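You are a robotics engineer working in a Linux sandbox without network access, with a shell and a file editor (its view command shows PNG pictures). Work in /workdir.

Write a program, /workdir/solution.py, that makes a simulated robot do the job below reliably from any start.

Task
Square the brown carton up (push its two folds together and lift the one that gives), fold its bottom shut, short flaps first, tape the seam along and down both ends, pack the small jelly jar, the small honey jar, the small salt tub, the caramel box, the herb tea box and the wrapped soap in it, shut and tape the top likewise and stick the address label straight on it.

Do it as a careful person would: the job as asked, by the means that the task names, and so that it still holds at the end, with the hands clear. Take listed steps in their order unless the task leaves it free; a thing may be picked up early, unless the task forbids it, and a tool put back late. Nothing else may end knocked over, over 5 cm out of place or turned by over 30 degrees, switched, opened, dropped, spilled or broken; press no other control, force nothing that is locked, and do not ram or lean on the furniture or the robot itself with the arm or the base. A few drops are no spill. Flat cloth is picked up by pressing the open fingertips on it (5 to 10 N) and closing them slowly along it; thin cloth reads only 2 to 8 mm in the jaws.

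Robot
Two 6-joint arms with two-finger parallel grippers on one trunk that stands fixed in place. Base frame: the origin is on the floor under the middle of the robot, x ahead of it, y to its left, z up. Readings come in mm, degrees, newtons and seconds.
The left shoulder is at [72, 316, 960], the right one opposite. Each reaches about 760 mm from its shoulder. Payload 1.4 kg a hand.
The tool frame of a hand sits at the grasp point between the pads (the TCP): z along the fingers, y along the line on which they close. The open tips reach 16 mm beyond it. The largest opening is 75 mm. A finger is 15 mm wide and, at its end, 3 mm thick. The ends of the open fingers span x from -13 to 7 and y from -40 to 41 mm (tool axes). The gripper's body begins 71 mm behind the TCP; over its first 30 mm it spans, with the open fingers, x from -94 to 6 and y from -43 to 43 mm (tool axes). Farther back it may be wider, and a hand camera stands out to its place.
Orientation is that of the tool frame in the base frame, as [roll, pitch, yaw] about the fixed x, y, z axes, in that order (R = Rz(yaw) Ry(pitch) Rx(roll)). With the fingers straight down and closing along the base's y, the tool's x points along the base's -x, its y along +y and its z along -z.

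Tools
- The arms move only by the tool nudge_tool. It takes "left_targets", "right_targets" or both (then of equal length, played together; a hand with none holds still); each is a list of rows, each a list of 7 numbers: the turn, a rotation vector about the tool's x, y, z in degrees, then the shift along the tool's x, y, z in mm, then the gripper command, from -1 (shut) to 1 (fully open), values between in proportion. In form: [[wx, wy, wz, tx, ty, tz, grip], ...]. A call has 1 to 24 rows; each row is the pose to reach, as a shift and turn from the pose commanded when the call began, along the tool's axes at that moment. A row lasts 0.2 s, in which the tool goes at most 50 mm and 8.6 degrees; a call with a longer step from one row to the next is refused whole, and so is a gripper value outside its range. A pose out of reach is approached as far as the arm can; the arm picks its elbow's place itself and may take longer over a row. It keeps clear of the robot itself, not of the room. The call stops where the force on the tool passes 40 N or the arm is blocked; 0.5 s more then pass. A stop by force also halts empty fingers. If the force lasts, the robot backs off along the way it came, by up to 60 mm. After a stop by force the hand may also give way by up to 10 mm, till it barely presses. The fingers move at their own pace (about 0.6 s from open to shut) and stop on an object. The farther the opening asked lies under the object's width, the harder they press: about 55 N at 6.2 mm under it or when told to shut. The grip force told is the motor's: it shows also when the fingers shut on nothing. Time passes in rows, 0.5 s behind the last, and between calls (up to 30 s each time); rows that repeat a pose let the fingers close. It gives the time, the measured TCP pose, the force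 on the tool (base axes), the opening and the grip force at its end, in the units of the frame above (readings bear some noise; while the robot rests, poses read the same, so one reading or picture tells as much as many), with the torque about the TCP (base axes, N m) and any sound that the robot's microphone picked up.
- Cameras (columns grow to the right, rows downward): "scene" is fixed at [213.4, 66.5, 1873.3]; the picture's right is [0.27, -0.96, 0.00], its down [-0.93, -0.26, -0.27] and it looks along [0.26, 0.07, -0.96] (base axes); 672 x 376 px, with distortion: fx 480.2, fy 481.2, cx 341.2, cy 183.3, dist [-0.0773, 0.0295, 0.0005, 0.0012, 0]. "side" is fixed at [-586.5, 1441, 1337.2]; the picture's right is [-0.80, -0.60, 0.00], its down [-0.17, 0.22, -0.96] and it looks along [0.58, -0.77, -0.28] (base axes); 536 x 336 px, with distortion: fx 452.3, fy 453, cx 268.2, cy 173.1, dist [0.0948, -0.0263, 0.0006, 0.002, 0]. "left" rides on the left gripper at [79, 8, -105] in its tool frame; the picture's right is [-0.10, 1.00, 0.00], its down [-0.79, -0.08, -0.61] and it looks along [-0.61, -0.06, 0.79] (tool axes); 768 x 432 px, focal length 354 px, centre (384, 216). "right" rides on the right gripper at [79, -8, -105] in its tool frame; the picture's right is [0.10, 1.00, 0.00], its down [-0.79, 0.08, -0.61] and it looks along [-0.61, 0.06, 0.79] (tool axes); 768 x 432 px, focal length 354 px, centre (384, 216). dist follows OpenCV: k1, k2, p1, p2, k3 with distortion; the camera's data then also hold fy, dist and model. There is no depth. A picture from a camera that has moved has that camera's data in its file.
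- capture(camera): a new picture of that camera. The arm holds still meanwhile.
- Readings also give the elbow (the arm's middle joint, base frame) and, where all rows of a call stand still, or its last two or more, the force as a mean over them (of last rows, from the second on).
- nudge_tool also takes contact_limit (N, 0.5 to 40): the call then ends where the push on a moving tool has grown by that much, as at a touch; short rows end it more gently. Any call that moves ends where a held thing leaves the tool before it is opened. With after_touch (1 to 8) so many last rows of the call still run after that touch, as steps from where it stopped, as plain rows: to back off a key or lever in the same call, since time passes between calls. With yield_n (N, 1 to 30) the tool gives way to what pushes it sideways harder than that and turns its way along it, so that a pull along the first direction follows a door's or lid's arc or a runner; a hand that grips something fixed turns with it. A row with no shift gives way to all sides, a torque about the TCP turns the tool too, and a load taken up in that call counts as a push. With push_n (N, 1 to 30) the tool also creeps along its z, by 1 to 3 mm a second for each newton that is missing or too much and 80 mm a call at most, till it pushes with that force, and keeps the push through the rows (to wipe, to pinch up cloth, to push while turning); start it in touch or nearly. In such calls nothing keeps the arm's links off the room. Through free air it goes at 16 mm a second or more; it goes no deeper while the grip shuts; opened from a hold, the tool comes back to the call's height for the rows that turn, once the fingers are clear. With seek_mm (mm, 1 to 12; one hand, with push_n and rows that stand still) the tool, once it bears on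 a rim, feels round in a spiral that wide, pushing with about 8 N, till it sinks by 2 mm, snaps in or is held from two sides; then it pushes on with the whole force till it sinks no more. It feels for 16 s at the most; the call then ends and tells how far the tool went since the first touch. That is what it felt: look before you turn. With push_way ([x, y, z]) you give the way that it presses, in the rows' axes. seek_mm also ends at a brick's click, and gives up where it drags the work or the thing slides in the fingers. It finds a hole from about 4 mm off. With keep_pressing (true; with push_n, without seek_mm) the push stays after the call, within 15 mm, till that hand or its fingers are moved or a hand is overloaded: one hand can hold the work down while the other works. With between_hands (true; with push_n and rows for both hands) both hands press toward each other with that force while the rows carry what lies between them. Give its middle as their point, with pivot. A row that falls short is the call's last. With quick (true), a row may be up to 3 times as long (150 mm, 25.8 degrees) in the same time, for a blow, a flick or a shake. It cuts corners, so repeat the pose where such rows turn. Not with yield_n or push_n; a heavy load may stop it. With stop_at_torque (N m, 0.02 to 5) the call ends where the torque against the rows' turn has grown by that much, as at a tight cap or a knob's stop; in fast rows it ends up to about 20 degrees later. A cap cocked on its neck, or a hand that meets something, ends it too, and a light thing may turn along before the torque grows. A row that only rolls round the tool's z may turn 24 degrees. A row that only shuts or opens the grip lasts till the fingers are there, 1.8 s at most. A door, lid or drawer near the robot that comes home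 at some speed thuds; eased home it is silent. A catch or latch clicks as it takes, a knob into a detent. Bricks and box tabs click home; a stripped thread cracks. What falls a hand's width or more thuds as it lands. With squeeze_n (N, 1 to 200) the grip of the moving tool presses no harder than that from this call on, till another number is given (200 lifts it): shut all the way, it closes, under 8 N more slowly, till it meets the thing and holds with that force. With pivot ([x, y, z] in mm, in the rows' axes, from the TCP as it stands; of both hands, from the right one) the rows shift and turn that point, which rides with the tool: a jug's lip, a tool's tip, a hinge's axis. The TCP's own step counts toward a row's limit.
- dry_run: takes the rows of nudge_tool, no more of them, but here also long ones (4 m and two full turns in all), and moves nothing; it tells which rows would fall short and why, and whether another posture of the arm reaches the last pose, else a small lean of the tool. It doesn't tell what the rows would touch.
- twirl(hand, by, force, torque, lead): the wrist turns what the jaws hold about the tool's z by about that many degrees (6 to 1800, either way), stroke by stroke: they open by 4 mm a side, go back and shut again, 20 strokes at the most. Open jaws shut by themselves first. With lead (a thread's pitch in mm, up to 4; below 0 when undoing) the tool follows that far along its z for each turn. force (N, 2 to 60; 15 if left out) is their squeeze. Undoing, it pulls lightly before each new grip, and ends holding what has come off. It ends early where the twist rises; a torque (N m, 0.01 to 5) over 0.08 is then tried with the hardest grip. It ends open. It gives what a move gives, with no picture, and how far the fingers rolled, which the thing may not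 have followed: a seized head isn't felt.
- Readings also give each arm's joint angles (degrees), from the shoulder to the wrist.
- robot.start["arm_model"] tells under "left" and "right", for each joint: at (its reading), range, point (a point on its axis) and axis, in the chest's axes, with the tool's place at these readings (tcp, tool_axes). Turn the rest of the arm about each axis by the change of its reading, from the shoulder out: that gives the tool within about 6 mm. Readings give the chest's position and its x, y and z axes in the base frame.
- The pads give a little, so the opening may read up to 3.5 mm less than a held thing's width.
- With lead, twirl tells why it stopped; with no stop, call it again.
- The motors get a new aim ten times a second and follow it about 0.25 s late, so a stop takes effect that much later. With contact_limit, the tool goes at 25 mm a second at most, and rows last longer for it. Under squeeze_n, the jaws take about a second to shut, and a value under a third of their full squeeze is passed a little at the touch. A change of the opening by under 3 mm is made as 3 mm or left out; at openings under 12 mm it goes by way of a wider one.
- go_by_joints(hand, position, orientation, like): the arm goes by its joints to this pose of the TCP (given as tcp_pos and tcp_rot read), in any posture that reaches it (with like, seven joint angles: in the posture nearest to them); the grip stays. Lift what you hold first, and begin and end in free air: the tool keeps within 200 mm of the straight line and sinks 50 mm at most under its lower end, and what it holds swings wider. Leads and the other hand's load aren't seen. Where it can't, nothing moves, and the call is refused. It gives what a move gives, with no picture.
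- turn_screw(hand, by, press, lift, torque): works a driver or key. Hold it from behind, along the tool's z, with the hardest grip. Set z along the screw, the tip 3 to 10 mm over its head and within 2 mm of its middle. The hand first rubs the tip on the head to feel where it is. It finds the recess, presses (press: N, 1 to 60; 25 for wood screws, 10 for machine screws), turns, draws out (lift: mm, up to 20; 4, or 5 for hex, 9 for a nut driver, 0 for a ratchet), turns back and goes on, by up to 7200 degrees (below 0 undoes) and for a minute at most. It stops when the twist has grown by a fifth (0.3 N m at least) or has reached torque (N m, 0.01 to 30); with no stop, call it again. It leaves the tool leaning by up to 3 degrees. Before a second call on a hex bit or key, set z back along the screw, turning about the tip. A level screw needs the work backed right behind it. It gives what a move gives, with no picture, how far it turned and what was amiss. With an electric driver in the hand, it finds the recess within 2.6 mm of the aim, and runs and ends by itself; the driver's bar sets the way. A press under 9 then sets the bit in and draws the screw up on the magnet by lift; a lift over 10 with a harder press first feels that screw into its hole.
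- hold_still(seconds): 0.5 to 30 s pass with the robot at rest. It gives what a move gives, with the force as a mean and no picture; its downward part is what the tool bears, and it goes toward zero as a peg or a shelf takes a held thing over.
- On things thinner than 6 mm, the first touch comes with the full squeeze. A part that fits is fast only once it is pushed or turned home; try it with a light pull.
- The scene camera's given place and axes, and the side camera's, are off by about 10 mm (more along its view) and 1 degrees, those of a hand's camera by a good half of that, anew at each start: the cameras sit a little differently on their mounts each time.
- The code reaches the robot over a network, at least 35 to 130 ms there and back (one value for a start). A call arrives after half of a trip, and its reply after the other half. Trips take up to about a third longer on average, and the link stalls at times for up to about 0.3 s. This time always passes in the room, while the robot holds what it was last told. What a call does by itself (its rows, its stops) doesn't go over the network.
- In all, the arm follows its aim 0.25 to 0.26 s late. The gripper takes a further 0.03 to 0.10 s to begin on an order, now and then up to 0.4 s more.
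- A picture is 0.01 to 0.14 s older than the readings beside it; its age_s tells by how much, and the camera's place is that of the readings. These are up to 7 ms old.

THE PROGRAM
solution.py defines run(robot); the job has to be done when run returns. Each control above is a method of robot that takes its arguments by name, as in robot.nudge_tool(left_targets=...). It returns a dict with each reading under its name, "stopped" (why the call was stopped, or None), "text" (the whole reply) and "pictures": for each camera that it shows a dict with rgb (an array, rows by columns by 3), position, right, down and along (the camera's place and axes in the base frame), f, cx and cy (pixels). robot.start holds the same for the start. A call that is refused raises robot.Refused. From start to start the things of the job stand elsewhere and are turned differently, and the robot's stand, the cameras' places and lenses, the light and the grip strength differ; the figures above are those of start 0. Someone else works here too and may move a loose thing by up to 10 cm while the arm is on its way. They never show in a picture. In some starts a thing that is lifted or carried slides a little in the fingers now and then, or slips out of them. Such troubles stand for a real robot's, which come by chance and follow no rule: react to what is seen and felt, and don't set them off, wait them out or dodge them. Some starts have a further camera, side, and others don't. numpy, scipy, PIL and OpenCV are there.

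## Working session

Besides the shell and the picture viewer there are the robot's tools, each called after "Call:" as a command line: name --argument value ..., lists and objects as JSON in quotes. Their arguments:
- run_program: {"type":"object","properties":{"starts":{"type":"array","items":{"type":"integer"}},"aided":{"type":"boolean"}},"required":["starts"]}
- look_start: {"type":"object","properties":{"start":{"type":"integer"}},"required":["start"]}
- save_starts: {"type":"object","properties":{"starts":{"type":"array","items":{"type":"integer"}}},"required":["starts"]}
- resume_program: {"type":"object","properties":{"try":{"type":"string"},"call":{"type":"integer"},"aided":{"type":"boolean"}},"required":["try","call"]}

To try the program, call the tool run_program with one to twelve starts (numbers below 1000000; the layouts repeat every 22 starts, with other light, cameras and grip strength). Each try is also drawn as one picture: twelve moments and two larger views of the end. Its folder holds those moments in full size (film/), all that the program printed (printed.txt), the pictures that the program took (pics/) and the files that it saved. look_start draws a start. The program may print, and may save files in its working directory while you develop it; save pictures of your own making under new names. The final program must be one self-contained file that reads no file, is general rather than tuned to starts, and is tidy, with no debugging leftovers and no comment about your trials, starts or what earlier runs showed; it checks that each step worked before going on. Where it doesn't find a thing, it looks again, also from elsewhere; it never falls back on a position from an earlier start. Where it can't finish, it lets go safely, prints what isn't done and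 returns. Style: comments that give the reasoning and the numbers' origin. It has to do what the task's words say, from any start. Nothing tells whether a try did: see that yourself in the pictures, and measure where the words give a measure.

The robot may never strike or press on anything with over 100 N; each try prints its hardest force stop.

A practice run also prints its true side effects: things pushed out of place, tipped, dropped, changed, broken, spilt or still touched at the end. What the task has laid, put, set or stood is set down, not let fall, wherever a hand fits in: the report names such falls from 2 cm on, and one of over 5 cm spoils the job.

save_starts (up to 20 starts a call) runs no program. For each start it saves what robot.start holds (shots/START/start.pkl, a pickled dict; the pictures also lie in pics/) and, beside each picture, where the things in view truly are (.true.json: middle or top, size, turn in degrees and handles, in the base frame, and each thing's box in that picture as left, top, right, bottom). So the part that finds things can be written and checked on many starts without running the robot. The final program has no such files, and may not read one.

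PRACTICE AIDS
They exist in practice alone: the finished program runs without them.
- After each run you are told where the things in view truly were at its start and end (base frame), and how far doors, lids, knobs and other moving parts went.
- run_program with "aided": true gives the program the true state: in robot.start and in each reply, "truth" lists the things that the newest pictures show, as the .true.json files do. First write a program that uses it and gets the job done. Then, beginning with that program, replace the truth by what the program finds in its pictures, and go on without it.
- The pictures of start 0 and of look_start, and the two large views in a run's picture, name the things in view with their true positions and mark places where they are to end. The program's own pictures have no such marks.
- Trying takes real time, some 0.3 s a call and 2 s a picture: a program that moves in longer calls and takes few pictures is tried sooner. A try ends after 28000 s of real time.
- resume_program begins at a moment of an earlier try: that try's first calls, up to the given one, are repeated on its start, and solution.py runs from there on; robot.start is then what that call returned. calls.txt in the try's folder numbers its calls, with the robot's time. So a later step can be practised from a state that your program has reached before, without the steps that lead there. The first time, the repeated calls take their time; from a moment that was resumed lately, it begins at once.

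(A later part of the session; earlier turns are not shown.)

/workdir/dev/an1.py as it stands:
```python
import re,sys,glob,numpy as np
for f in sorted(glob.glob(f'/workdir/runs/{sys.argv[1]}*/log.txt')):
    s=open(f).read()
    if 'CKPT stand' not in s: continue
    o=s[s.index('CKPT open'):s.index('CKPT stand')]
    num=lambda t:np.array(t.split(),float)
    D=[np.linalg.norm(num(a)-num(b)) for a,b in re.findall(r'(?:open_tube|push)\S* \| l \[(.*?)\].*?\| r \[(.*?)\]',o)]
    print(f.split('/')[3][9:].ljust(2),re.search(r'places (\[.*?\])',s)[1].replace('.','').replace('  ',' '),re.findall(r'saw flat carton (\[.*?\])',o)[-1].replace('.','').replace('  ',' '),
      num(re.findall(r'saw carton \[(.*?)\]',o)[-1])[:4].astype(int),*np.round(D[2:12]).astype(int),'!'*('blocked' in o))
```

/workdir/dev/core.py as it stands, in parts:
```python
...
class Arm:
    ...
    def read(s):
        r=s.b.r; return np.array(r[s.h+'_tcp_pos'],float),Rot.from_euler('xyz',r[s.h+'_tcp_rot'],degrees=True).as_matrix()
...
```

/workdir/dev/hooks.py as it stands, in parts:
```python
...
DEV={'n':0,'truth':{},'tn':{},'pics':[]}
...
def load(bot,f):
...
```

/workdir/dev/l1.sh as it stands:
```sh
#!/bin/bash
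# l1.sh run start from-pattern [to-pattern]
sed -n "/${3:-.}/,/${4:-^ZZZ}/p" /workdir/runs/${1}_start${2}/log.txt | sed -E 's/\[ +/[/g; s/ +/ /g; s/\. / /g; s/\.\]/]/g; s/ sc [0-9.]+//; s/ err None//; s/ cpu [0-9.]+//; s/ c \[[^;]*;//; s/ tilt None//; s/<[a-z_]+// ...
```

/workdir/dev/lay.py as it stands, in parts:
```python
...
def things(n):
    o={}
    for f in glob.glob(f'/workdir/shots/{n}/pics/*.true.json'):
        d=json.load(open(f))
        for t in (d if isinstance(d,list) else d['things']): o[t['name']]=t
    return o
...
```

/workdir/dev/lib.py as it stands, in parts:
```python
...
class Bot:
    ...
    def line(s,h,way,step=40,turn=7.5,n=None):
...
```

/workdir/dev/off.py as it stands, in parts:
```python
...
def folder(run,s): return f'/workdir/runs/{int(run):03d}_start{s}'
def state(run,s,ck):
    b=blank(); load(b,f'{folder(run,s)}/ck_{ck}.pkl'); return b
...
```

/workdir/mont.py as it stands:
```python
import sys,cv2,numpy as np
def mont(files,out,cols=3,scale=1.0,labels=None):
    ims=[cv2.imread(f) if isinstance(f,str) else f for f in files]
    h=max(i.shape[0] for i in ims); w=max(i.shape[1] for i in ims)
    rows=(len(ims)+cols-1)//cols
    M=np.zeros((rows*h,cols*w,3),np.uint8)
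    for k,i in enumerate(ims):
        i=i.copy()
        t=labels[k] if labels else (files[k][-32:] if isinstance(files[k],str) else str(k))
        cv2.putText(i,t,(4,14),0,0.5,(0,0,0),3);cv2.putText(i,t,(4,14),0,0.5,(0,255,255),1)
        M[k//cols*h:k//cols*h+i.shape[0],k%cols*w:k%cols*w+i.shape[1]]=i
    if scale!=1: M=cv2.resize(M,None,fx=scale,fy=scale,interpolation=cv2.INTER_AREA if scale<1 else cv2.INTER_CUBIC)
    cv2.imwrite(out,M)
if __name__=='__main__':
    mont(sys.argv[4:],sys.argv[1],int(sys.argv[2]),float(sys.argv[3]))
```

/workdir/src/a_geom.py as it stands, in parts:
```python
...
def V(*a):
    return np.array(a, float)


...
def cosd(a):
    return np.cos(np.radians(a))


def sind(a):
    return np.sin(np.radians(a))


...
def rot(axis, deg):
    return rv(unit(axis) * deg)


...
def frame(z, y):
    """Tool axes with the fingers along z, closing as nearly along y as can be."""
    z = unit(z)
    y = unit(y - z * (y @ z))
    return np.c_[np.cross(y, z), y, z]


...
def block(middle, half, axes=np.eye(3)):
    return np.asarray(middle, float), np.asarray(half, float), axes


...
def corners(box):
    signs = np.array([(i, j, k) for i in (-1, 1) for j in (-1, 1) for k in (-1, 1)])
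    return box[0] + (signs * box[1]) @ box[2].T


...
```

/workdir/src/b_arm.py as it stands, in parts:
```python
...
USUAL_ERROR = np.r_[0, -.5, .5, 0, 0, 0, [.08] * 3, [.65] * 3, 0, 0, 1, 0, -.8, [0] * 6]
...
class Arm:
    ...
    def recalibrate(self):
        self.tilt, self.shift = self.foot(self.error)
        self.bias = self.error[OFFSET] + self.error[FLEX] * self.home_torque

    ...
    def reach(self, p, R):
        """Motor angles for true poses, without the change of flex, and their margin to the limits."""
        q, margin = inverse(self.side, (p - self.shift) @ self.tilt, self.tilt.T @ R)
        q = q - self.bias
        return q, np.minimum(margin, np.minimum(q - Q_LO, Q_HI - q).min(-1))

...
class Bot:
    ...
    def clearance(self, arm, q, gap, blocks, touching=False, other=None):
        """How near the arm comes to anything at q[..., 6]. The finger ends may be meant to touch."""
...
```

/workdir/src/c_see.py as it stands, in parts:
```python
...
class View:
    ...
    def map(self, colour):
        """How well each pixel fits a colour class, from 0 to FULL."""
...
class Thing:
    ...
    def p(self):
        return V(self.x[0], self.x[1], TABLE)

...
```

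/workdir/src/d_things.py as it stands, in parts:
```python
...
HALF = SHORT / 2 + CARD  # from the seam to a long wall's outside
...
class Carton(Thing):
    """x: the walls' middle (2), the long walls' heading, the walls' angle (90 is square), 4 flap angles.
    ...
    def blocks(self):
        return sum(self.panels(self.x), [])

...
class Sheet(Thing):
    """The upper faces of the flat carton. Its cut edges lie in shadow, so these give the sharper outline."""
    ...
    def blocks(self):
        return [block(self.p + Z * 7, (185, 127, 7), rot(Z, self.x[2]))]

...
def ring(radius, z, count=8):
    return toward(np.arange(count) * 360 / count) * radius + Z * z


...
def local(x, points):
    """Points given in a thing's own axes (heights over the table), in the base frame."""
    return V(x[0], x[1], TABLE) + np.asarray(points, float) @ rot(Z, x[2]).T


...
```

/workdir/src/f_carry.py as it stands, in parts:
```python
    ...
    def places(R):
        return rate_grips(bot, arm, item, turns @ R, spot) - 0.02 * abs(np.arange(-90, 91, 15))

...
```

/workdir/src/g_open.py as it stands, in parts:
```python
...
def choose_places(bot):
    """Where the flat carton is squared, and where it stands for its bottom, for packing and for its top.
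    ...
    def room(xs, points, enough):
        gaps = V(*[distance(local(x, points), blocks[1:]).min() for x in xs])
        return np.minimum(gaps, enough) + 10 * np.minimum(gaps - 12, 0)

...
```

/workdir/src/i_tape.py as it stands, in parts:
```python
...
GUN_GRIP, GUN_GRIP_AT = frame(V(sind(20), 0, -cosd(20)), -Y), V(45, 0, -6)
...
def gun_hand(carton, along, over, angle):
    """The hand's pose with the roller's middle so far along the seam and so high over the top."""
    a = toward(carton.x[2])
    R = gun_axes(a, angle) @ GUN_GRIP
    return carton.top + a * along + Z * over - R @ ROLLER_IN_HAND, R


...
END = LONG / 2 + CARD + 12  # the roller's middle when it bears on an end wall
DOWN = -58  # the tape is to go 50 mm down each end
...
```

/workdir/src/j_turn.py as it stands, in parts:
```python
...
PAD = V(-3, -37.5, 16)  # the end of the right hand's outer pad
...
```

```bash
cd /workdir; ls runs/094_start11/pics | wc -l; grep -n "tape [0-9]" -B12 runs/094_start11/log.txt | cut -c1-100 | head -20; ls runs/094_start11/pics | awk -F_ '$1>290 && $1<330' | tr '\n' ' '; cat dev/vw.py | head -20
```

```text
320
222-#300 t395 lift<tape_near | l [493 -36 945] e[-2 -1 -4] f[-0.8  1.1  1.2] g0
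223-#301 t398 go<rest | l [244 332 975] e[-1  1  1] f[-0.4  0.2 -1.5] g0
224-#303 t409 go<lay_gun | r [ 608 -402  829] e[-1 -3  2] f[ 0.6  0.7 -0.7] g22
225-#304 t411 lay_gun<put_gun | r [ 609 -401  734] e[ 0 -2  5] f[ 0.4  0.5 -1.6] g22 CLEAR-6
226-#305 t412 lay_gun<put_gun | r [ 607 -401  728] e[-2 -2  1] f[ 0.6  0.5 -1.3] g22
227-#306 t413 lay_gun<put_gun | r [ 605 -401  726] e[-3 -2 -1] f[ 0.6  0.4 -1.1] g75
228-#307 t415 lay_gun<put_gun | r [ 608 -401  813] e[-1 -2 -4] f[-0.4 -0.   1.1] g75
229-    saw carton [475. -22. -29.  87.  85.  90.  89.  89.] moved 4 sup 0.94/251 sc 0.64 cpu 0.2 er
230-#313 t428 go<peek | r [ 568 -188  922] e[-4  0 -7] f[-0.5  0.1  1.1] g75
231-#315 t430 go<watch | l [305 233 985] e[-1  0 -1] f[-0.  -0.2  0.2] g75
232-#316 t433 go<watch | r [ 306 -233  989] e[-1  0  3] f[ 0.9  0.4 -2.6] g75
233-    saw carton [475. -18. -29.  87.  85.  90.  89.  88.] moved 4 sup 0.82/328 sc 0.64 cpu 0.2 er
234:   tape 23 23 22 22 22 21 22 21 21 20 22 22 27 27
304_scene.json 304_scene.png 308_scene.json 308_scene.png 321_scene.json 321_scene.png import sys,glob,os,cv2
sys.path.insert(0,'/workdir')
from mont import mont
# usage: vw.py cols scale RUN[:start,start]|- patterns...   hand pictures are turned upright
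cols=int(sys.argv[1]); sc=float(sys.argv[2]); run,_,st=sys.argv[3].partition(':')
if run=='-': run=max(int(os.path.basename(f).split('_')[0]) for f in glob.glob('/workdir/runs/*'))
runs=[f'/workdir/runs/{int(run):03d}_start{s}' for s in st.split(',')] if st else sorted(glob.glob('/workdir/runs/%03d_*'%int(run)))
fs=[]
for r in runs:
    for p in sys.argv[4:] or ['pics/*']:
        p,_,sl=p.partition('@'); g=[f for f in sorted(glob.glob(r+'/'+p)) if f.endswith(('png','jpg'))]
        fs+=eval(f'g[{sl}]') if sl else g
if not sys.argv[4:]: fs=[f for f in fs if '/000_' not in f]
ims=[]
for f in fs:
    i=cv2.imread(f)
    if f.endswith(('left.png','right.png')): i=i[::-1,::-1].copy()
    ims.append(i)
mont(ims,'/workdir/v/a.png',cols,sc,[f.split('_start')[1].split('/')[0]+':'+os.path.basename(f)[:-4] for f in fs]); print(len(fs))
```

```bash
cd /workdir; export OMP_NUM_THREADS=1; cat dev/lays.py; cat dev/off.py
```

```text
exec(open('/workdir/dev/off.py').read())
def layout(s):
    """bot with the things at their true places"""
    T={}
    for f in glob.glob(f'/workdir/shots/{s}/pics/*.true.json'):
        j=json.load(open(f)); T.update({t['name']:t for t in (j['things'] if isinstance(j,dict) else j)})
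    return T
if __name__=='__main__':
    T=layout(5); print([k for k in T if 'brown' not in k]); print({k:v for k,v in T.items() if 'card' in k or 'instr' in k})
    for s in (0,2,3,4,5,6,7,8,9,10,11,12):
        b=state(94,s,'room'); print(s,b.board.x,b.gun.x.round(),b.label.x.round(),round(b.edge),b.fence)
"""offline harness"""
import glob,pickle,sys,os,time,json
exec('\n'.join(open(f).read() for f in sorted(glob.glob('/workdir/src/*.py'))+['/workdir/dev/hooks.py']))
sys.path.insert(0,'/workdir'); from mont import mont
class Fake: pass
def blank():
    r=Fake(); r.start=pickle.load(open('/workdir/shots/17/start.pkl','rb')); return Bot(r)
def folder(run,s): return f'/workdir/runs/{int(run):03d}_start{s}'
def state(run,s,ck):
    b=blank(); load(b,f'{folder(run,s)}/ck_{ck}.pkl'); return b
def pictures(run,s,pick=lambda L:True,raw=False,b=None):
    """views as the program had them; raw: without calibration"""
    d=folder(run,s); b=b or blank(); views=[]; T={}
    Ls=pickle.load(open(d+'/pics.pkl','rb')); files=sorted(glob.glob(d+'/pics/*.png'))[-len(Ls):]
    for L,file in zip(Ls,files):
        assert L['cam'] in file
        if not pick(L): continue
        b.reading=L['r']
        for a in b.arms:
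            a.__dict__.update({k:v for k,v in L['arms'][a.name].items() if k!='error'})
            if not raw: a.error[:]=L['arms'][a.name]['error']; a.recalibrate()
        if not raw: b.scene_error[:]=L['scene_error']
        v=View(dict(L['pic'],rgb=cv2.imread(file)[:,:,::-1].copy()),b,getattr(b,L['cam'],None)); v.L=L; views.append(v)
        T.update({t['name']:t for t in L['r'].get('truth',[])})
    return b,views,T
def draw(v,things,others=()):
    im=np.clip(v.rgb*120,0,255).astype(np.uint8)[:,:,::-1].copy(); im[v.hidden>0]=im[v.hidden>0]//2+V(60,0,0).astype(np.uint8)
    for t in things:
        if t.x is None: continue
        rows,h=outline(v,t,others)
        if len(rows):
            o,d=find_edges(v.map(t.colour),h,rows,3)
            for r,o,d in zip(rows,o,d): cv2.circle(im,tuple(np.rint(r[3:5]).astype(int).tolist()),1,(0,255,0) if d>.2 and abs(o)<2 else (0,0,255),-1)
    return im[::-1,::-1].copy() if v.arm else im
class Sim:
    """ideal stand-in: arms go where told; for catching bugs and clearances"""
    def __init__(s,b): s.b=b; s.t=0
    def reading(s):
        r=dict(s.b.reading); r.update(clock=s.t,stopped=None,text='')
        for a in s.b.arms:
            p,R,_=forward(a.side,a.goal); r[a.name+'_tcp_pos']=p; r[a.name+'_tcp_rot']=Rotation.from_matrix(R).as_euler('xyz',degrees=True)
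            g=(a.grip+1)*37.5; r[a.name+'_finger_gap']=g if g>1 else s.width(a)
        return r
    def width(s,a):
        p,R=a.aim
        if a.held is not None and len(a.held)==1: return s.w
        if a.side==1 and (a.held is not None or norm(s.b.gun.p-p)<70): return 23
        for t in s.b.items:
            if norm(t.p+Z*45-p)<35: s.w=width_in(t,R)-1; return s.w
        return 3 if DEV.get('flap',1) else 0
    def nudge_tool(s,**k): s.t+=.5+.2*len(k.get('left_targets') or k['right_targets']); return s.reading()
    def go_by_joints(s,**k): return s.reading()
    def hold_still(s,seconds): s.t+=seconds; return s.reading()
def dry(b,*fs,verbose=0):
    global follow,st,gt,LOG
    b.robot=Sim(b); b.reading=b.robot.reading(); st=gt=lambda *a:None
    def follow(bot,t,*c):
        if isinstance(t,Sheet) and DEV.get('dragged'): t.x=bot.flat_place.copy()
        return 0
    out=[]; mins={}
    def play(self,plans,**kw):
        n=max(map(len,plans.values())); Q={a:np.array([r[0] for r in pl+pl[-1:]*(n-len(pl))]) for a,pl in plans.items()}
        for a,pl in plans.items():
            q=Q[a]; M=np.minimum(q-Q_LO,Q_HI-q); M[:,2]=np.minimum(M[:,2],q[:,2]-FORE_BEND-20); m=M.min(); j=M.min(0).argmin()+1
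            mid,rad=a.balls(q,(pl[-1][1]+1)*37.5); o=self.other(a); om,orad=o.balls(Q.get(o,o.goal[None]))
            D={'table':mid[...,2]-TABLE,'mount':block_distance(mid,self.room[0]),'fence':block_distance(mid,self.room[1]),'arm':(norm(mid[:,:,None]-om[:,None])-orad).min(-1)}
            for t in self.things:
                if t is self.carton and not DEV.get('carton') or t is self.gun and norm(t.p-a.aim[0])<190 or isinstance(t,Item) and norm(t.p-a.aim[0])<170 and abs(a.aim[1][2,1])<.05 and (a.grip>-1 or a.held is not None): continue
                D[t.name[:5]]=distance(mid,t.blocks())
            c=(99,'')
            for k,d in D.items():
                d=d-rad; d[:,FINGER_ENDS]=99
                if k=='table' and a.held is not None: d[:,HAND_BALLS:HAND_BALLS+len(a.held)]=99
                c=min(c,(d.min(),f'{k}{d.min(0).argmin()}'))
            who=_who(); k=who.split('<')[-1] if who.startswith(('go<','lift<')) else who.split('<')[0]; k=k+a.name[0].upper()
            e=mins.get(k,((99,0),(99,''))); mins[k]=min(e[0],(m,j)),min(e[1],c)
            if who.startswith('drag') and len(pl)>15: DEV['dragged']=1
        return _p(self,plans,**kw)
    Bot.play=play; LOG=print if verbose else (lambda *a:None); DEV['dragged']=0
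    try:
        for f in fs: f(b)
    except Failed as e: print('FAILED',e)
    print(f't{b.robot.t:.0f}',' '.join(f'{k}:'+f'J{j}={m:.0f} '*int(m<4)+f'{w}={c:.0f}'*int(c<3) for k,((m,j),(c,w)) in mins.items() if m<4 or c<3))
```

```bash
cd /workdir; export OMP_NUM_THREADS=1; cat > dev/lay2.py <<'E'
exec(open('/workdir/dev/off.py').read())
def layout(s):
    T={}
    for f in glob.glob(f'/workdir/shots/{s}/pics/*.true.json'):
        j=json.load(open(f)); T.update({t['name']:t for t in (j['things'] if isinstance(j,dict) else j)})
    return T
for s in range(22):
    T=layout(s); g=T.get('red tape gun'); l=T.get('address label'); c=T.get('brown carton')
    o=''
    if os.path.exists(folder(94,s)+'/ck_room.pkl'):
        b=state(94,s,'room'); o=f'board {b.board.x} edge {b.edge:.0f} fence {b.fence}'
    print(s,'gun',g and (g['handles'][0][:2],g['yaw']),'label',l and (l['centre'][:2],l['yaw']),'sheet',c and (c['centre'][:2],c['yaw']),o)
E
python3 dev/lay2.py | sed 's/\.0\b//g'
```

```text
0 gun None label ([555, 435], -90) sheet ([485, 175], -90) board [750. 100.   0.] edge 301 fence -550
1 gun None label ([659, 353], -99) sheet ([539, -40], -100) 
2 gun None label ([698, 325], -122) sheet ([505, 40], -76) board [ 810. -100.    0.] edge 368 fence -640
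3 gun None label ([504, 385], -78) sheet ([364, 57], -78) board [720.  10.   0.] edge 231 fence -640
4 gun None label ([563, 261], -111) sheet ([474, 34], -113) board [ 720. -140.    0.] edge 269 fence -690
5 gun None label ([467, 282], -115) sheet ([375, 41], -71) board [640. 120.  -8.] edge 233 fence -640
6 gun ([563, -392], 33) label ([622, 353], -63) sheet ([421, 178], -93) board [770.  70.   8.] edge 296 fence -600
7 gun ([647, -314], 46) label ([747, 434], -96) sheet ([544, 194], -102) board [870. 200.   4.] edge 381 fence -540
8 gun None label ([578, 424], -72) sheet ([430, 125], -61) board [760.  10.   0.] edge 278 fence -590
9 gun None label ([563, 470], -73) sheet ([477, 170], -54) board [790. 130.   4.] edge 324 fence -490
10 gun ([545, -269], 45) label ([555, 485], -90) sheet None board [750. 140.   0.] edge 308 fence -500
11 gun None label ([657, 318], -59) sheet ([553, 82], -100) board [790.  70.  -4.] edge 354 fence -640
12 gun None label ([634, 353], -98) sheet ([344, 114], -86) board [700.  60.  -8.] edge 224 fence -590
13 gun None label ([585, 334], -88) sheet ([458, 78], -99) 
14 gun None label ([450, 529], -74) sheet ([459, 228], -63) 
15 gun None label ([705, 433], -123) sheet ([514, 193], -101) 
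16 gun None label ([605, 385], -90) sheet ([555, 119], -107) 
17 gun None label ([555, 335], -90) sheet ([485, 75], -90) 
18 gun None label ([524, 322], -61) sheet ([401, -1], -63) 
19 gun None label ([505, 335], -90) sheet ([435, 75], -90) 
20 gun None label ([553, 422], -73) sheet ([563, 107], -90) 
21 gun ([613, -370], 52) label ([676, 423], -74) sheet None 
```

```bash
cd /workdir; export OMP_NUM_THREADS=1; cat > dev/map.py <<'E'
exec(open('/workdir/dev/off.py').read())
def mapof(b,title):
    im=np.full((400,620,3),255,np.uint8); P=lambda p:(int(330-p[1]*.45),int(440-p[0]*.45))
    def box(bl,c):
        h=cv2.convexHull(np.array([P(p) for p in corners(bl)],np.int32)); cv2.polylines(im,[h],True,c,1)
    for t in b.things:
        if t.x is not None:
            for bl in t.blocks(): box(bl,(0,0,255) if t is b.gun else (0,0,0))
    cv2.line(im,P((b.edge,700)),P((b.edge,-700)),(160,160,160)); cv2.line(im,P((0,b.fence)),P((900,b.fence)),(160,160,160)); box(b.room[0],(99,99,99))
    if hasattr(b,'places'):
        box(Sheet(b.flat_place).blocks()[0],(0,160,255))
        for k,c in zip(b.places,((255,0,0),(0,160,0),(255,0,255))): box(block(local(b.places[k],0*X),(114,79,9),rot(Z,b.places[k][2])),c)
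    cv2.putText(im,title,(5,20),0,.7,(0,0,0),2); return im
if __name__=='__main__':
    ims=[]
    for s in map(int,sys.argv[2:]):
        b=state(sys.argv[1],s,'room'); t0=time.process_time(); choose_places(b); print(s,b.gun.x.round(),b.flat_place,*b.places.values(),f'{time.process_time()-t0:.0f}s'); ims.append(mapof(b,str(s)))
    mont(ims,'/workdir/v/a.png',3,.72,['']*len(ims))
E
python3 dev/map.py 94 0 2 3 4 5 6 7 8 9 10 11 12 | sed 's/\. / /g; s/  */ /g'
```

```text
0 [ 543 -321 46.] [ 450 -5 -106.] [450 -25 -29.] [460 5 -33.] [510 25 -33.] 2s
2 [ 584 -476 49.] [480 -65 -98.] [480 -25 -29.] [480 -5 -37.] [510 -35 -33.] 2s
3 [ 485 -413 53.] [ 420 -50 -114.] [450 -25 -29.] [460 5 -33.] [510 -35 -33.] 2s
4 [ 491 -481 47.] [ 435 -95 -106.] [450 -25 -29.] [460 5 -33.] [520 -35 -29.] 2s
5 [ 523 -436 37.] [ 435 -125 -106.] [430 -15 -29.] [430 5 -33.] [440 35 -25.] 2s
6 [ 559 -393 34.] [480 -50 -98.] [450 -25 -29.] [460 5 -33.] [510 -35 -33.] 2s
7 [ 643 -313 47.] [480 -65 -98.] [490 -35 -29.] [500 -5 -37.] [520 -35 -29.] 2s
8 [ 542 -370 46.] [ 450 -65 -106.] [450 -25 -29.] [450 5 -33.] [510 -15 -33.] 2s
9 [ 553 -251 59.] [ 435 40 -106.] [430 45 -25.] [440 55 -33.] [480 55 -37.] 2s
10 [ 539 -270 45.] [ 435 -35 -114.] [430 5 -29.] [440 15 -33.] [490 55 -37.] 2s
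11 [ 583 -420 36.] [480 -65 -98.] [470 -25 -29.] [470 -5 -37.] [510 -35 -33.] 2s
12 [ 492 -405 39.] [495 -20 -82.] [450 -25 -29.] [460 5 -33.] [500 -15 -33.] 2s
```

View /workdir/v/a.png

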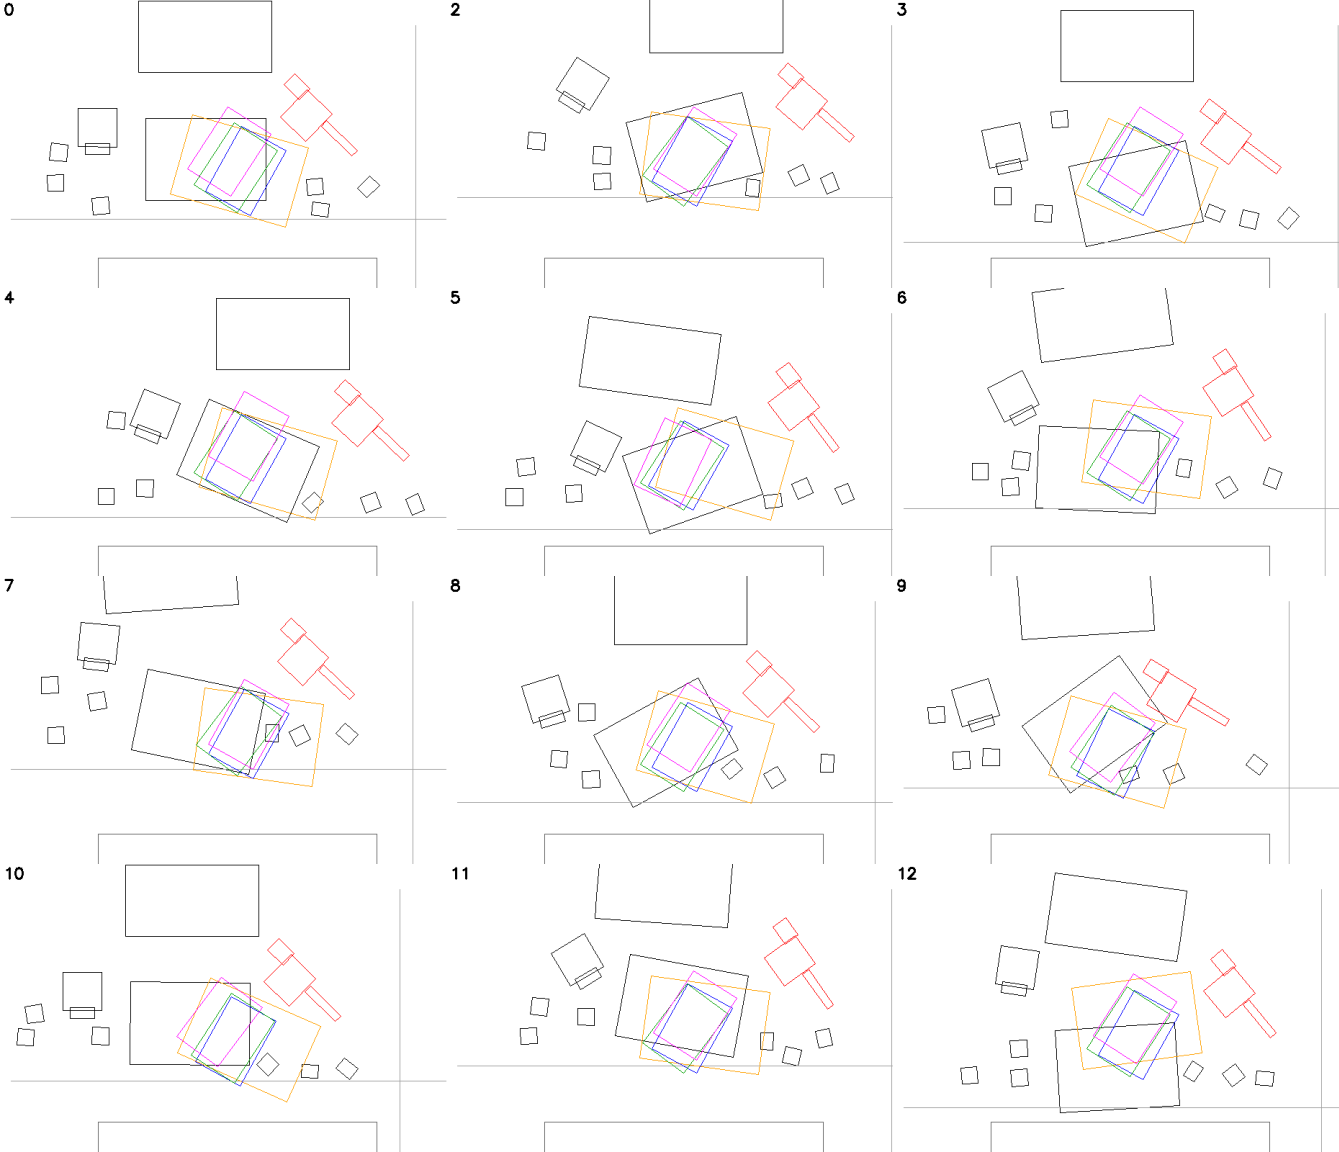

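```bash
cd /workdir; export OMP_NUM_THREADS=1; cat > /tmp/t.py <<'E'
exec(open('/workdir/dev/off.py').read())
b=state(94,11,'room'); L,R=b.arms
for a in b.arms: a.error[:]=USUAL_ERROR; a.recalibrate()
def cm(arm,p,A,gap):
    q,m=arm.reach(p,A); return b.clearance(arm,q[None],gap,b.room[:1],True,((),()))[0],m
def pinchpose(x,lean=58,off=10):
    turn=rot(Z,x[2]); A=turn@frame(Y*sind(40)+(X*sind(lean)-Z*cosd(lean))*cosd(40),Y); return local(x,(-80,-HALF-off,149))-A@PAD,A
for state_ in('on flaps','upright'):
  for y in (-25,-100):
    print(state_,y,'cols x=430..520: far margin/near clear/near margin'+'/pinch clear'*(state_=='on flaps'))
    for az in (-21,-29,-37,-45):
        o=[]
        for x in range(430,531,20):
            c=Carton((x,y,az,90,0,0,0,0),state_)
            f=cm(R,*gun_hand(c,END+10,DOWN,96),24); n=cm(R,*gun_hand(c,-END-8,DOWN,38),24); p=cm(R,*pinchpose(c.x),75)
            o.append(f'{f[1]:4.0f}{min(n[0],99):4.0f}{n[1]:3.0f}'+(f'{p[0]:4.0f}' if state_=='on flaps' else ''))
        print(az,' |'.join(o))
E
python3 /tmp/t.py
```

```text
on flaps -25 cols x=430..520: far margin/near clear/near margin/pinch clear
-21   23  36 28 -31 |  10  37 28 -11 | -20  44 29   9 | -39  56 29  29 | -57  60 30  49 | -76  67 32  69
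-29   37  36 40 -37 |  32  36 40 -17 |  22  43 40   3 |   8  55 41  23 | -23  63 42  43 | -41  73 43  63
-37   42  36 39 -37 |  42  37 42 -17 |  39  44 45   3 |  30  56 48  23 |  20  71 51  43 |   5  83 53  63
-45   49  36 34 -32 |  49  39 36 -12 |  49  49 39   8 |  46  62 41  28 |  38  78 43  48 |  29  87 46  68
on flaps -100 cols x=430..520: far margin/near clear/near margin/pinch clear
-21   19  36 14 -31 |   4  37 14 -11 | -27  44 14   9 | -45  56 15  29 | -63  60 16  49 | -82  67 18  69
-29   29  36 24 -37 |  29  36 24 -17 |  18  43 24   3 |   3  55 25  23 | -28  63 26  43 | -46  73 27  63
-37   34  36 35 -37 |  35  37 35 -17 |  35  44 35   3 |  28  56 36  23 |  17  71 37  43 |   1  83 39  63
-45   40  36 34 -32 |  40  39 37 -12 |  40  49 40   8 |  40  62 43  28 |  36  78 46  48 |  27  87 49  68
upright -25 cols x=430..520: far margin/near clear/near margin
-21   31 -28 22 |  28 -17 22 |  16 -17 23 |  -4 -14 24 | -34   0 25 | -54  20 25
-29   37 -30 34 |  36 -17 33 |  36 -14 32 |  26  -8 32 |  13  11 31 | -11  24 31
-37   42 -28 39 |  42 -14 42 |  42 -11 40 |  42   8 40 |  34  23 39 |  23  27 39
-45   49 -20 33 |  49  -9 36 |  49   2 38 |  48  20 41 |  48  27 43 |  41  29 46
upright -100 cols x=430..520: far margin/near clear/near margin
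-21   25 -28  5 |  24 -17  5 |  11 -17  6 | -20 -14  7 | -39   0  8 | -59  20 10
-29   29 -30 17 |  30 -17 17 |  30 -14 18 |  23  -8 18 |   9  11 20 | -22  24 21
-37   34 -28 29 |  35 -14 29 |  35 -11 30 |  35   8 31 |  32  23 30 |  21  27 30
-45   40 -20 34 |  40  -9 37 |  40   2 40 |  40  20 39 |  41  27 38 |  39  29 38
```

```bash
cd /workdir; export OMP_NUM_THREADS=1; cat > /tmp/t.py <<'E'
exec(open('/workdir/dev/off.py').read())
b=state(94,11,'seal'); L,R=b.arms
for a in b.arms: a.error[:]=USUAL_ERROR; a.recalibrate()
grip=(GUN_GRIP_AT,GUN_GRIP)
balls = V(*[(u, 0, 0, 15) for u in (-50, -25, 0, 25, 50)], *[(*V(133, 25, 0) + c, 28) for c in ring(30, 0, 6)],(235, -33, -16, 14), (235, -33, 16, 14), (195, -15, 0, 26), (90, -20, -24, 18), (140, -28, -24, 14))
R.held = np.c_[(balls[:, :3] - grip[0]) @ grip[1], balls[:, 3]]; R.load = 4.3, (V(105, 10, 0) - grip[0]) @ grip[1]
class Stop(Exception): pass
def LOG(*a): DEV['o']=a; raise Stop
b.things=[b.carton]
for st_,x in(('on flaps',470),('upright',495)):
  print(st_,'hold merit/apart, brace merit/apart; cols az -25..-49')
  for y in (0,-40,-80,-120):
    o=[]
    for az in (-25,-31,-37,-43,-49):
        b.carton=b.things[0]=Carton((x,y,az,90,90,90,90,90),st_); s=''
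        for f in (hold_shut,brace):
            try: f(b)
            except Stop: s+=f'{DEV["o"][1]:4.0f}{DEV["o"][2]:4.0f}'
        o.append(s)
    print(y,' |'.join(o))
E
python3 /tmp/t.py; grep -h beside runs/094*/log.txt | awk '{printf "%d/%d ",$2,$3}'
```

```text
on flaps hold merit/apart, brace merit/apart; cols az -25..-49
0   50 103  52  46 |  50 101  45  46 |  50 102  27   8 |  50 103  11 -14 |  51  71   4 -33
-40   50 106  52  56 |  50 104  50  47 |  50 103  33  32 |  50 104  22  -4 |  50 106   7 -26
-80   50 111  47  54 |  50 108  50  59 |  50 107  45  44 |  50 106  27  14 |  50 107  11 -12
-120   50 117  42  49 |  50 114  44  80 |  50 111  41  47 |  50 110  27  26 |  50 110  11  -6
upright hold merit/apart, brace merit/apart; cols az -25..-49
0   50 108  52  45 |  50 108  45  41 |  50 109  41   8 |  50 111  26 -10 |  51  79   7 -17
-40   50 112  52  51 |  50 111  50  46 |  50 111  42  28 |  50 112  27   1 |  50 114  21 -23
-80   50 117  47  60 |  50 115  50  52 |  50 114  44  39 |  50 114  37   6 |  50 116  17 -21
-120   50 123  42  82 |  50 121  45  71 |  50 119  41  37 |  50 118  27  24 |  50 119  11  -8
52/64 49/50 52/66 52/51 52/54 49/50 52/63 
```

```bash
cd /workdir; export OMP_NUM_THREADS=1; python3 dev/an1.py 094 | cut -c1-200; dev/l1.sh 094 10 "CKPT open" | sed -n 4,14p | cut -c1-150
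```

```text
0  [ 450  -5 -106] [ 454  10 -104] [ 472   92 -105   92] 378 379 381 384 379 374 364 351 325 285 
10 [ 435 -35 -114] [ 442 -17 -110] [ 740 -621  -90   84] 376 378 380 375 165 191 210 231 237 236 !
11 [480 -65 -98] [492 -54 -98] [507  32 -97  92] 378 382 381 384 378 374 365 350 324 290 
12 [495 -20 -82] [474 -13 -83] [465  61 -82  85] 376 377 379 378 376 371 364 350 327 295 
3  [ 420 -50 -114] [ 422 -48 -107] [ 447   32 -106   93] 377 379 380 383 377 372 363 350 324 292 
4  [ 435 -95 -106] [ 436 -82 -107] [ 459    1 -105   92] 381 382 384 387 383 375 368 354 330 293 
5  [ 435 -125 -106] [ 432 -116 -104] [ 454  -36 -102   93] 375 378 378 379 375 369 362 348 327 291 
6  [480 -50 -98] [473 -33 -97] [482  49 -96  92] 376 378 379 381 377 371 364 349 327 290 
7  [480 -65 -98] [484 -58 -98] [495  26 -97  93] 378 381 381 383 378 373 365 350 327 289 
8  [ 450 -65 -106] [ 448 -73 -107] [ 475    8 -106   92] 379 380 381 384 379 373 365 352 324 287 
 saw flat carton [442 -17 -110] moved 1 sup 0.96/340 err [-1.3 -0.4 -0 ] 
#76 open_tube | l [511 171 726] e[0 0 1] f[0.1 -1.3 -1.2] g0 | r [373 -205 721] e[0 -1 -1] f[0.2 0.4 -4.2] g0
#77 open_tube | l [504 159 722] e[-3 -1 -3] f[-0.9 -3.1 -1.9] g0 | r [379 -191 722] e[2 3 0] f[0.4 2.3 -1.6] g0
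#78 open_tube | l [504 160 720] e[-2 1 -5] f[-4.5 -11.4 -1.8] g0 | r [376 -194 722] e[-1 0 0] f[4.2 12.1 -1.8] g0
#79 open_tube | r [378 -194 743] e[1 0 -2] f[3.4 11.2 4.3] g0
#80 open_tube | l [505 161 720] e[-1 1 -5] f[-6.4 -16.1 -1.5] g0 | r [377 -194 744] e[-1 0 -1] f[5.7 16.2 3.4] g0
#81 open_tube | l [505 162 719] e[-1 2 -5] f[-7.8 -19.9 -1.2] g0 | r [377 -195 746] e[-1 -2 1] f[7.4 20.6 1.8] g0
 ! 82 stopped in row 2 (right hand): the arm was blocked (hand on something outside); the commanded pose is now the measured one 
#82 open_tube | l [501 158 722] e[0 0 0] f[0 0 0] g0 | r [375 -194 751] e[0 0 0] f[0 0 0] g0
#83 push | l [450 75 754] e[-48 -80 29] f[-0.9 1.8 -1.4] g0 | r [450 -86 788] e[67 98 38] f[-0.6 -0.2 -4.7] g0
 TRUE cin [418, 50, 798] yaw -108.0; bw=178 lw=2 rw=2
```

```bash
cd /workdir; for s in 0 3 4 6 7 8 11 12; do dev/l1.sh 094 $s "CKPT open" "CKPT stand" | grep -E "open_tube|push" | sed -n 4,9p | sed -E 's/.*r \[([0-9]+) (-?[0-9]+) ([0-9]+)\].*f\[([^]]*)\].*/\3 \4;/' | awk '{printf "%s f%.0f/%.1f | ",$1,sqrt($2*$2+$3*$3),$4}'; echo; done
```

```text
743 f12/3.8 | 744 f18/2.6 | 746 f22/1.1 | 747 f27/0.8 | 748 f18/-3.8 | 767 f14/1.2 | 
744 f12/3.4 | 745 f18/2.1 | 745 f22/1.4 | 746 f26/0.8 | 748 f18/-3.2 | 767 f14/1.9 | 
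743 f13/3.7 | 745 f18/2.6 | 746 f23/1.6 | 748 f27/0.2 | 749 f19/-4.2 | 769 f14/-0.8 | 
744 f12/2.4 | 745 f18/1.8 | 746 f22/1.1 | 750 f26/-0.3 | 749 f18/-3.6 | 766 f14/-0.3 | 
741 f13/4.5 | 743 f18/3.3 | 746 f22/2.1 | 748 f26/1.2 | 747 f18/-2.2 | 766 f14/-0.4 | 
742 f13/4.4 | 744 f18/3.3 | 744 f22/2.6 | 747 f27/0.8 | 749 f19/-4.1 | 768 f14/-0.1 | 
743 f12/3.2 | 745 f18/2.2 | 748 f22/0.4 | 752 f26/-1.0 | 750 f18/-3.3 | 766 f14/-0.1 | 
742 f13/3.5 | 746 f18/1.7 | 746 f22/1.6 | 751 f26/-0.2 | 747 f18/-1.6 | 765 f14/-0.0 | 
```

```bash
cd /workdir; grep -h -E "^ +!" runs/09[0-4]*/log.txt | sed -E 's/^ +! [0-9]+ //; s/row [0-9]+/row N/; s/[0-9.]+ mm/N mm/g' | cut -c1-110 | sort | uniq -c | sort -rn | head; dev/l1.sh 094 4 "CKPT room" "CKPT drag" | cut -c1-130 | head -40
```

```text
      8 stopped in row N (right hand): the arm was blocked; the commanded pose is now the measured one the right forea
      4  left hand : row N (row 2: the arm would meet the robot's body; short by N mm and 2.0 degrees)
      4  left hand : row N (row 1: the arm would meet the robot's body; short by N mm and 1.0 degrees)
      2 stopped in row N (right hand): the held thing left the tool; the commanded pose is now the measured one stoppe
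      2 stopped in row N (right hand): the arm was blocked (forearm on something outside); the commanded pose is now t
      2  right hand : row N (row 1: the arm would meet the robot's body; short by N mm and 0.0 degrees)
      2  left hand : row N (row 1: the arm would meet the other arm; short by N mm and 0.0 degrees)
      2  heard: snap
      1 stopped in row N (right hand): the arm was blocked; the commanded pose is now the measured one heard: snap
      1 stopped in row N (right hand): the arm was blocked (hand on something outside); the commanded pose is now the 
CKPT room call 32 t 33
places [435 -95 -106] {'bottom': array([450., -25., -29]), 'packing': array([460., 5., -33]), 'top': array([520., -35., -29])}
#33 go | r [311 -231 825] e[-4 1 0] f[0 0.3 -2.1] g75
 anchored [1.6 0.2 1.7 -0.6 0.3 1.4] 58
 saw caramel box [315 -233 134] moved 1 sup 1.00/83 err [-0.3 4 -0.1] 
#36 take | r [312 -232 754] e[-2 1 -1] f[-0.1 0.1 -1.9] g75
#37 take | r [312 -233 753] e[-3 1 -2] f[-0.1 0.1 -1.2] g39
 ! 38 stopped in row 4 (right hand): the held thing left the tool; the commanded pose is now the measured one stopped in row 4 (ri
#38 take | r [316 -232 836] e[0 0 0] f[-0 0 -0] g10
#39 take | r [313 -234 834] e[-1 -1 -1] f[0.1 -0.2 0.8] g75
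#40 go | r [313 -234 824] e[-1 -1 -1] f[0.3 0.5 -1.9] g75
 anchored [-0.2 0.8 0.5 -0.4 0.3 -0.2] 68
 saw caramel box [318 -231 131] moved 4 sup 1.00/83 err [-0.3 4.8 0.1] 
#43 take | r [316 -232 756] e[-2 -1 1] f[0.1 0.9 -4 ] g75
#44 take | r [316 -232 755] e[-2 0 0] f[0.1 0.6 -2.9] g40
 ! 45 stopped in row 4 (right hand): the held thing left the tool; the commanded pose is now the measured one stopped in row 4 (ri
#45 take | r [321 -232 838] e[0 0 0] f[0 0 -0] g21
#46 take | r [316 -231 834] e[-2 0 -1] f[0.4 0.5 -1.7] g75
#47 go | r [316 -231 824] e[-1 0 -1] f[0 0.6 -2.9] g75
 anchored [0.9 0.6 0.3 -0.1 0.1 -0.4] 79
 saw caramel box [325 -233 127] moved 7 sup 1.00/81 err [-0.9 5.5 0.1] 
#50 take | r [323 -232 755] e[-2 0 0] f[0.1 0.1 -1.2] g75
#51 take | r [322 -233 752] e[-3 0 -3] f[-0.1 -0.2 0.6] g39
#52 take | r [326 -233 836] e[1 0 1] f[0.3 -0.6 2.8] g39
#53 go | r [419 -411 828] e[0 -1 3] f[-0.3 0 -1 ] g39
#54 put | r [419 -412 756] e[0 -2 1] f[-0.1 0.2 -2.6] g39 CLEAR-0
#55 put | r [417 -412 754] e[-2 -2 -1] f[0.1 0.2 -2.2] g52
#56 put | r [417 -412 827] e[-2 -2 2] f[0.2 -0.2 1.2] g52
CKPT drag call 56 t 90
```

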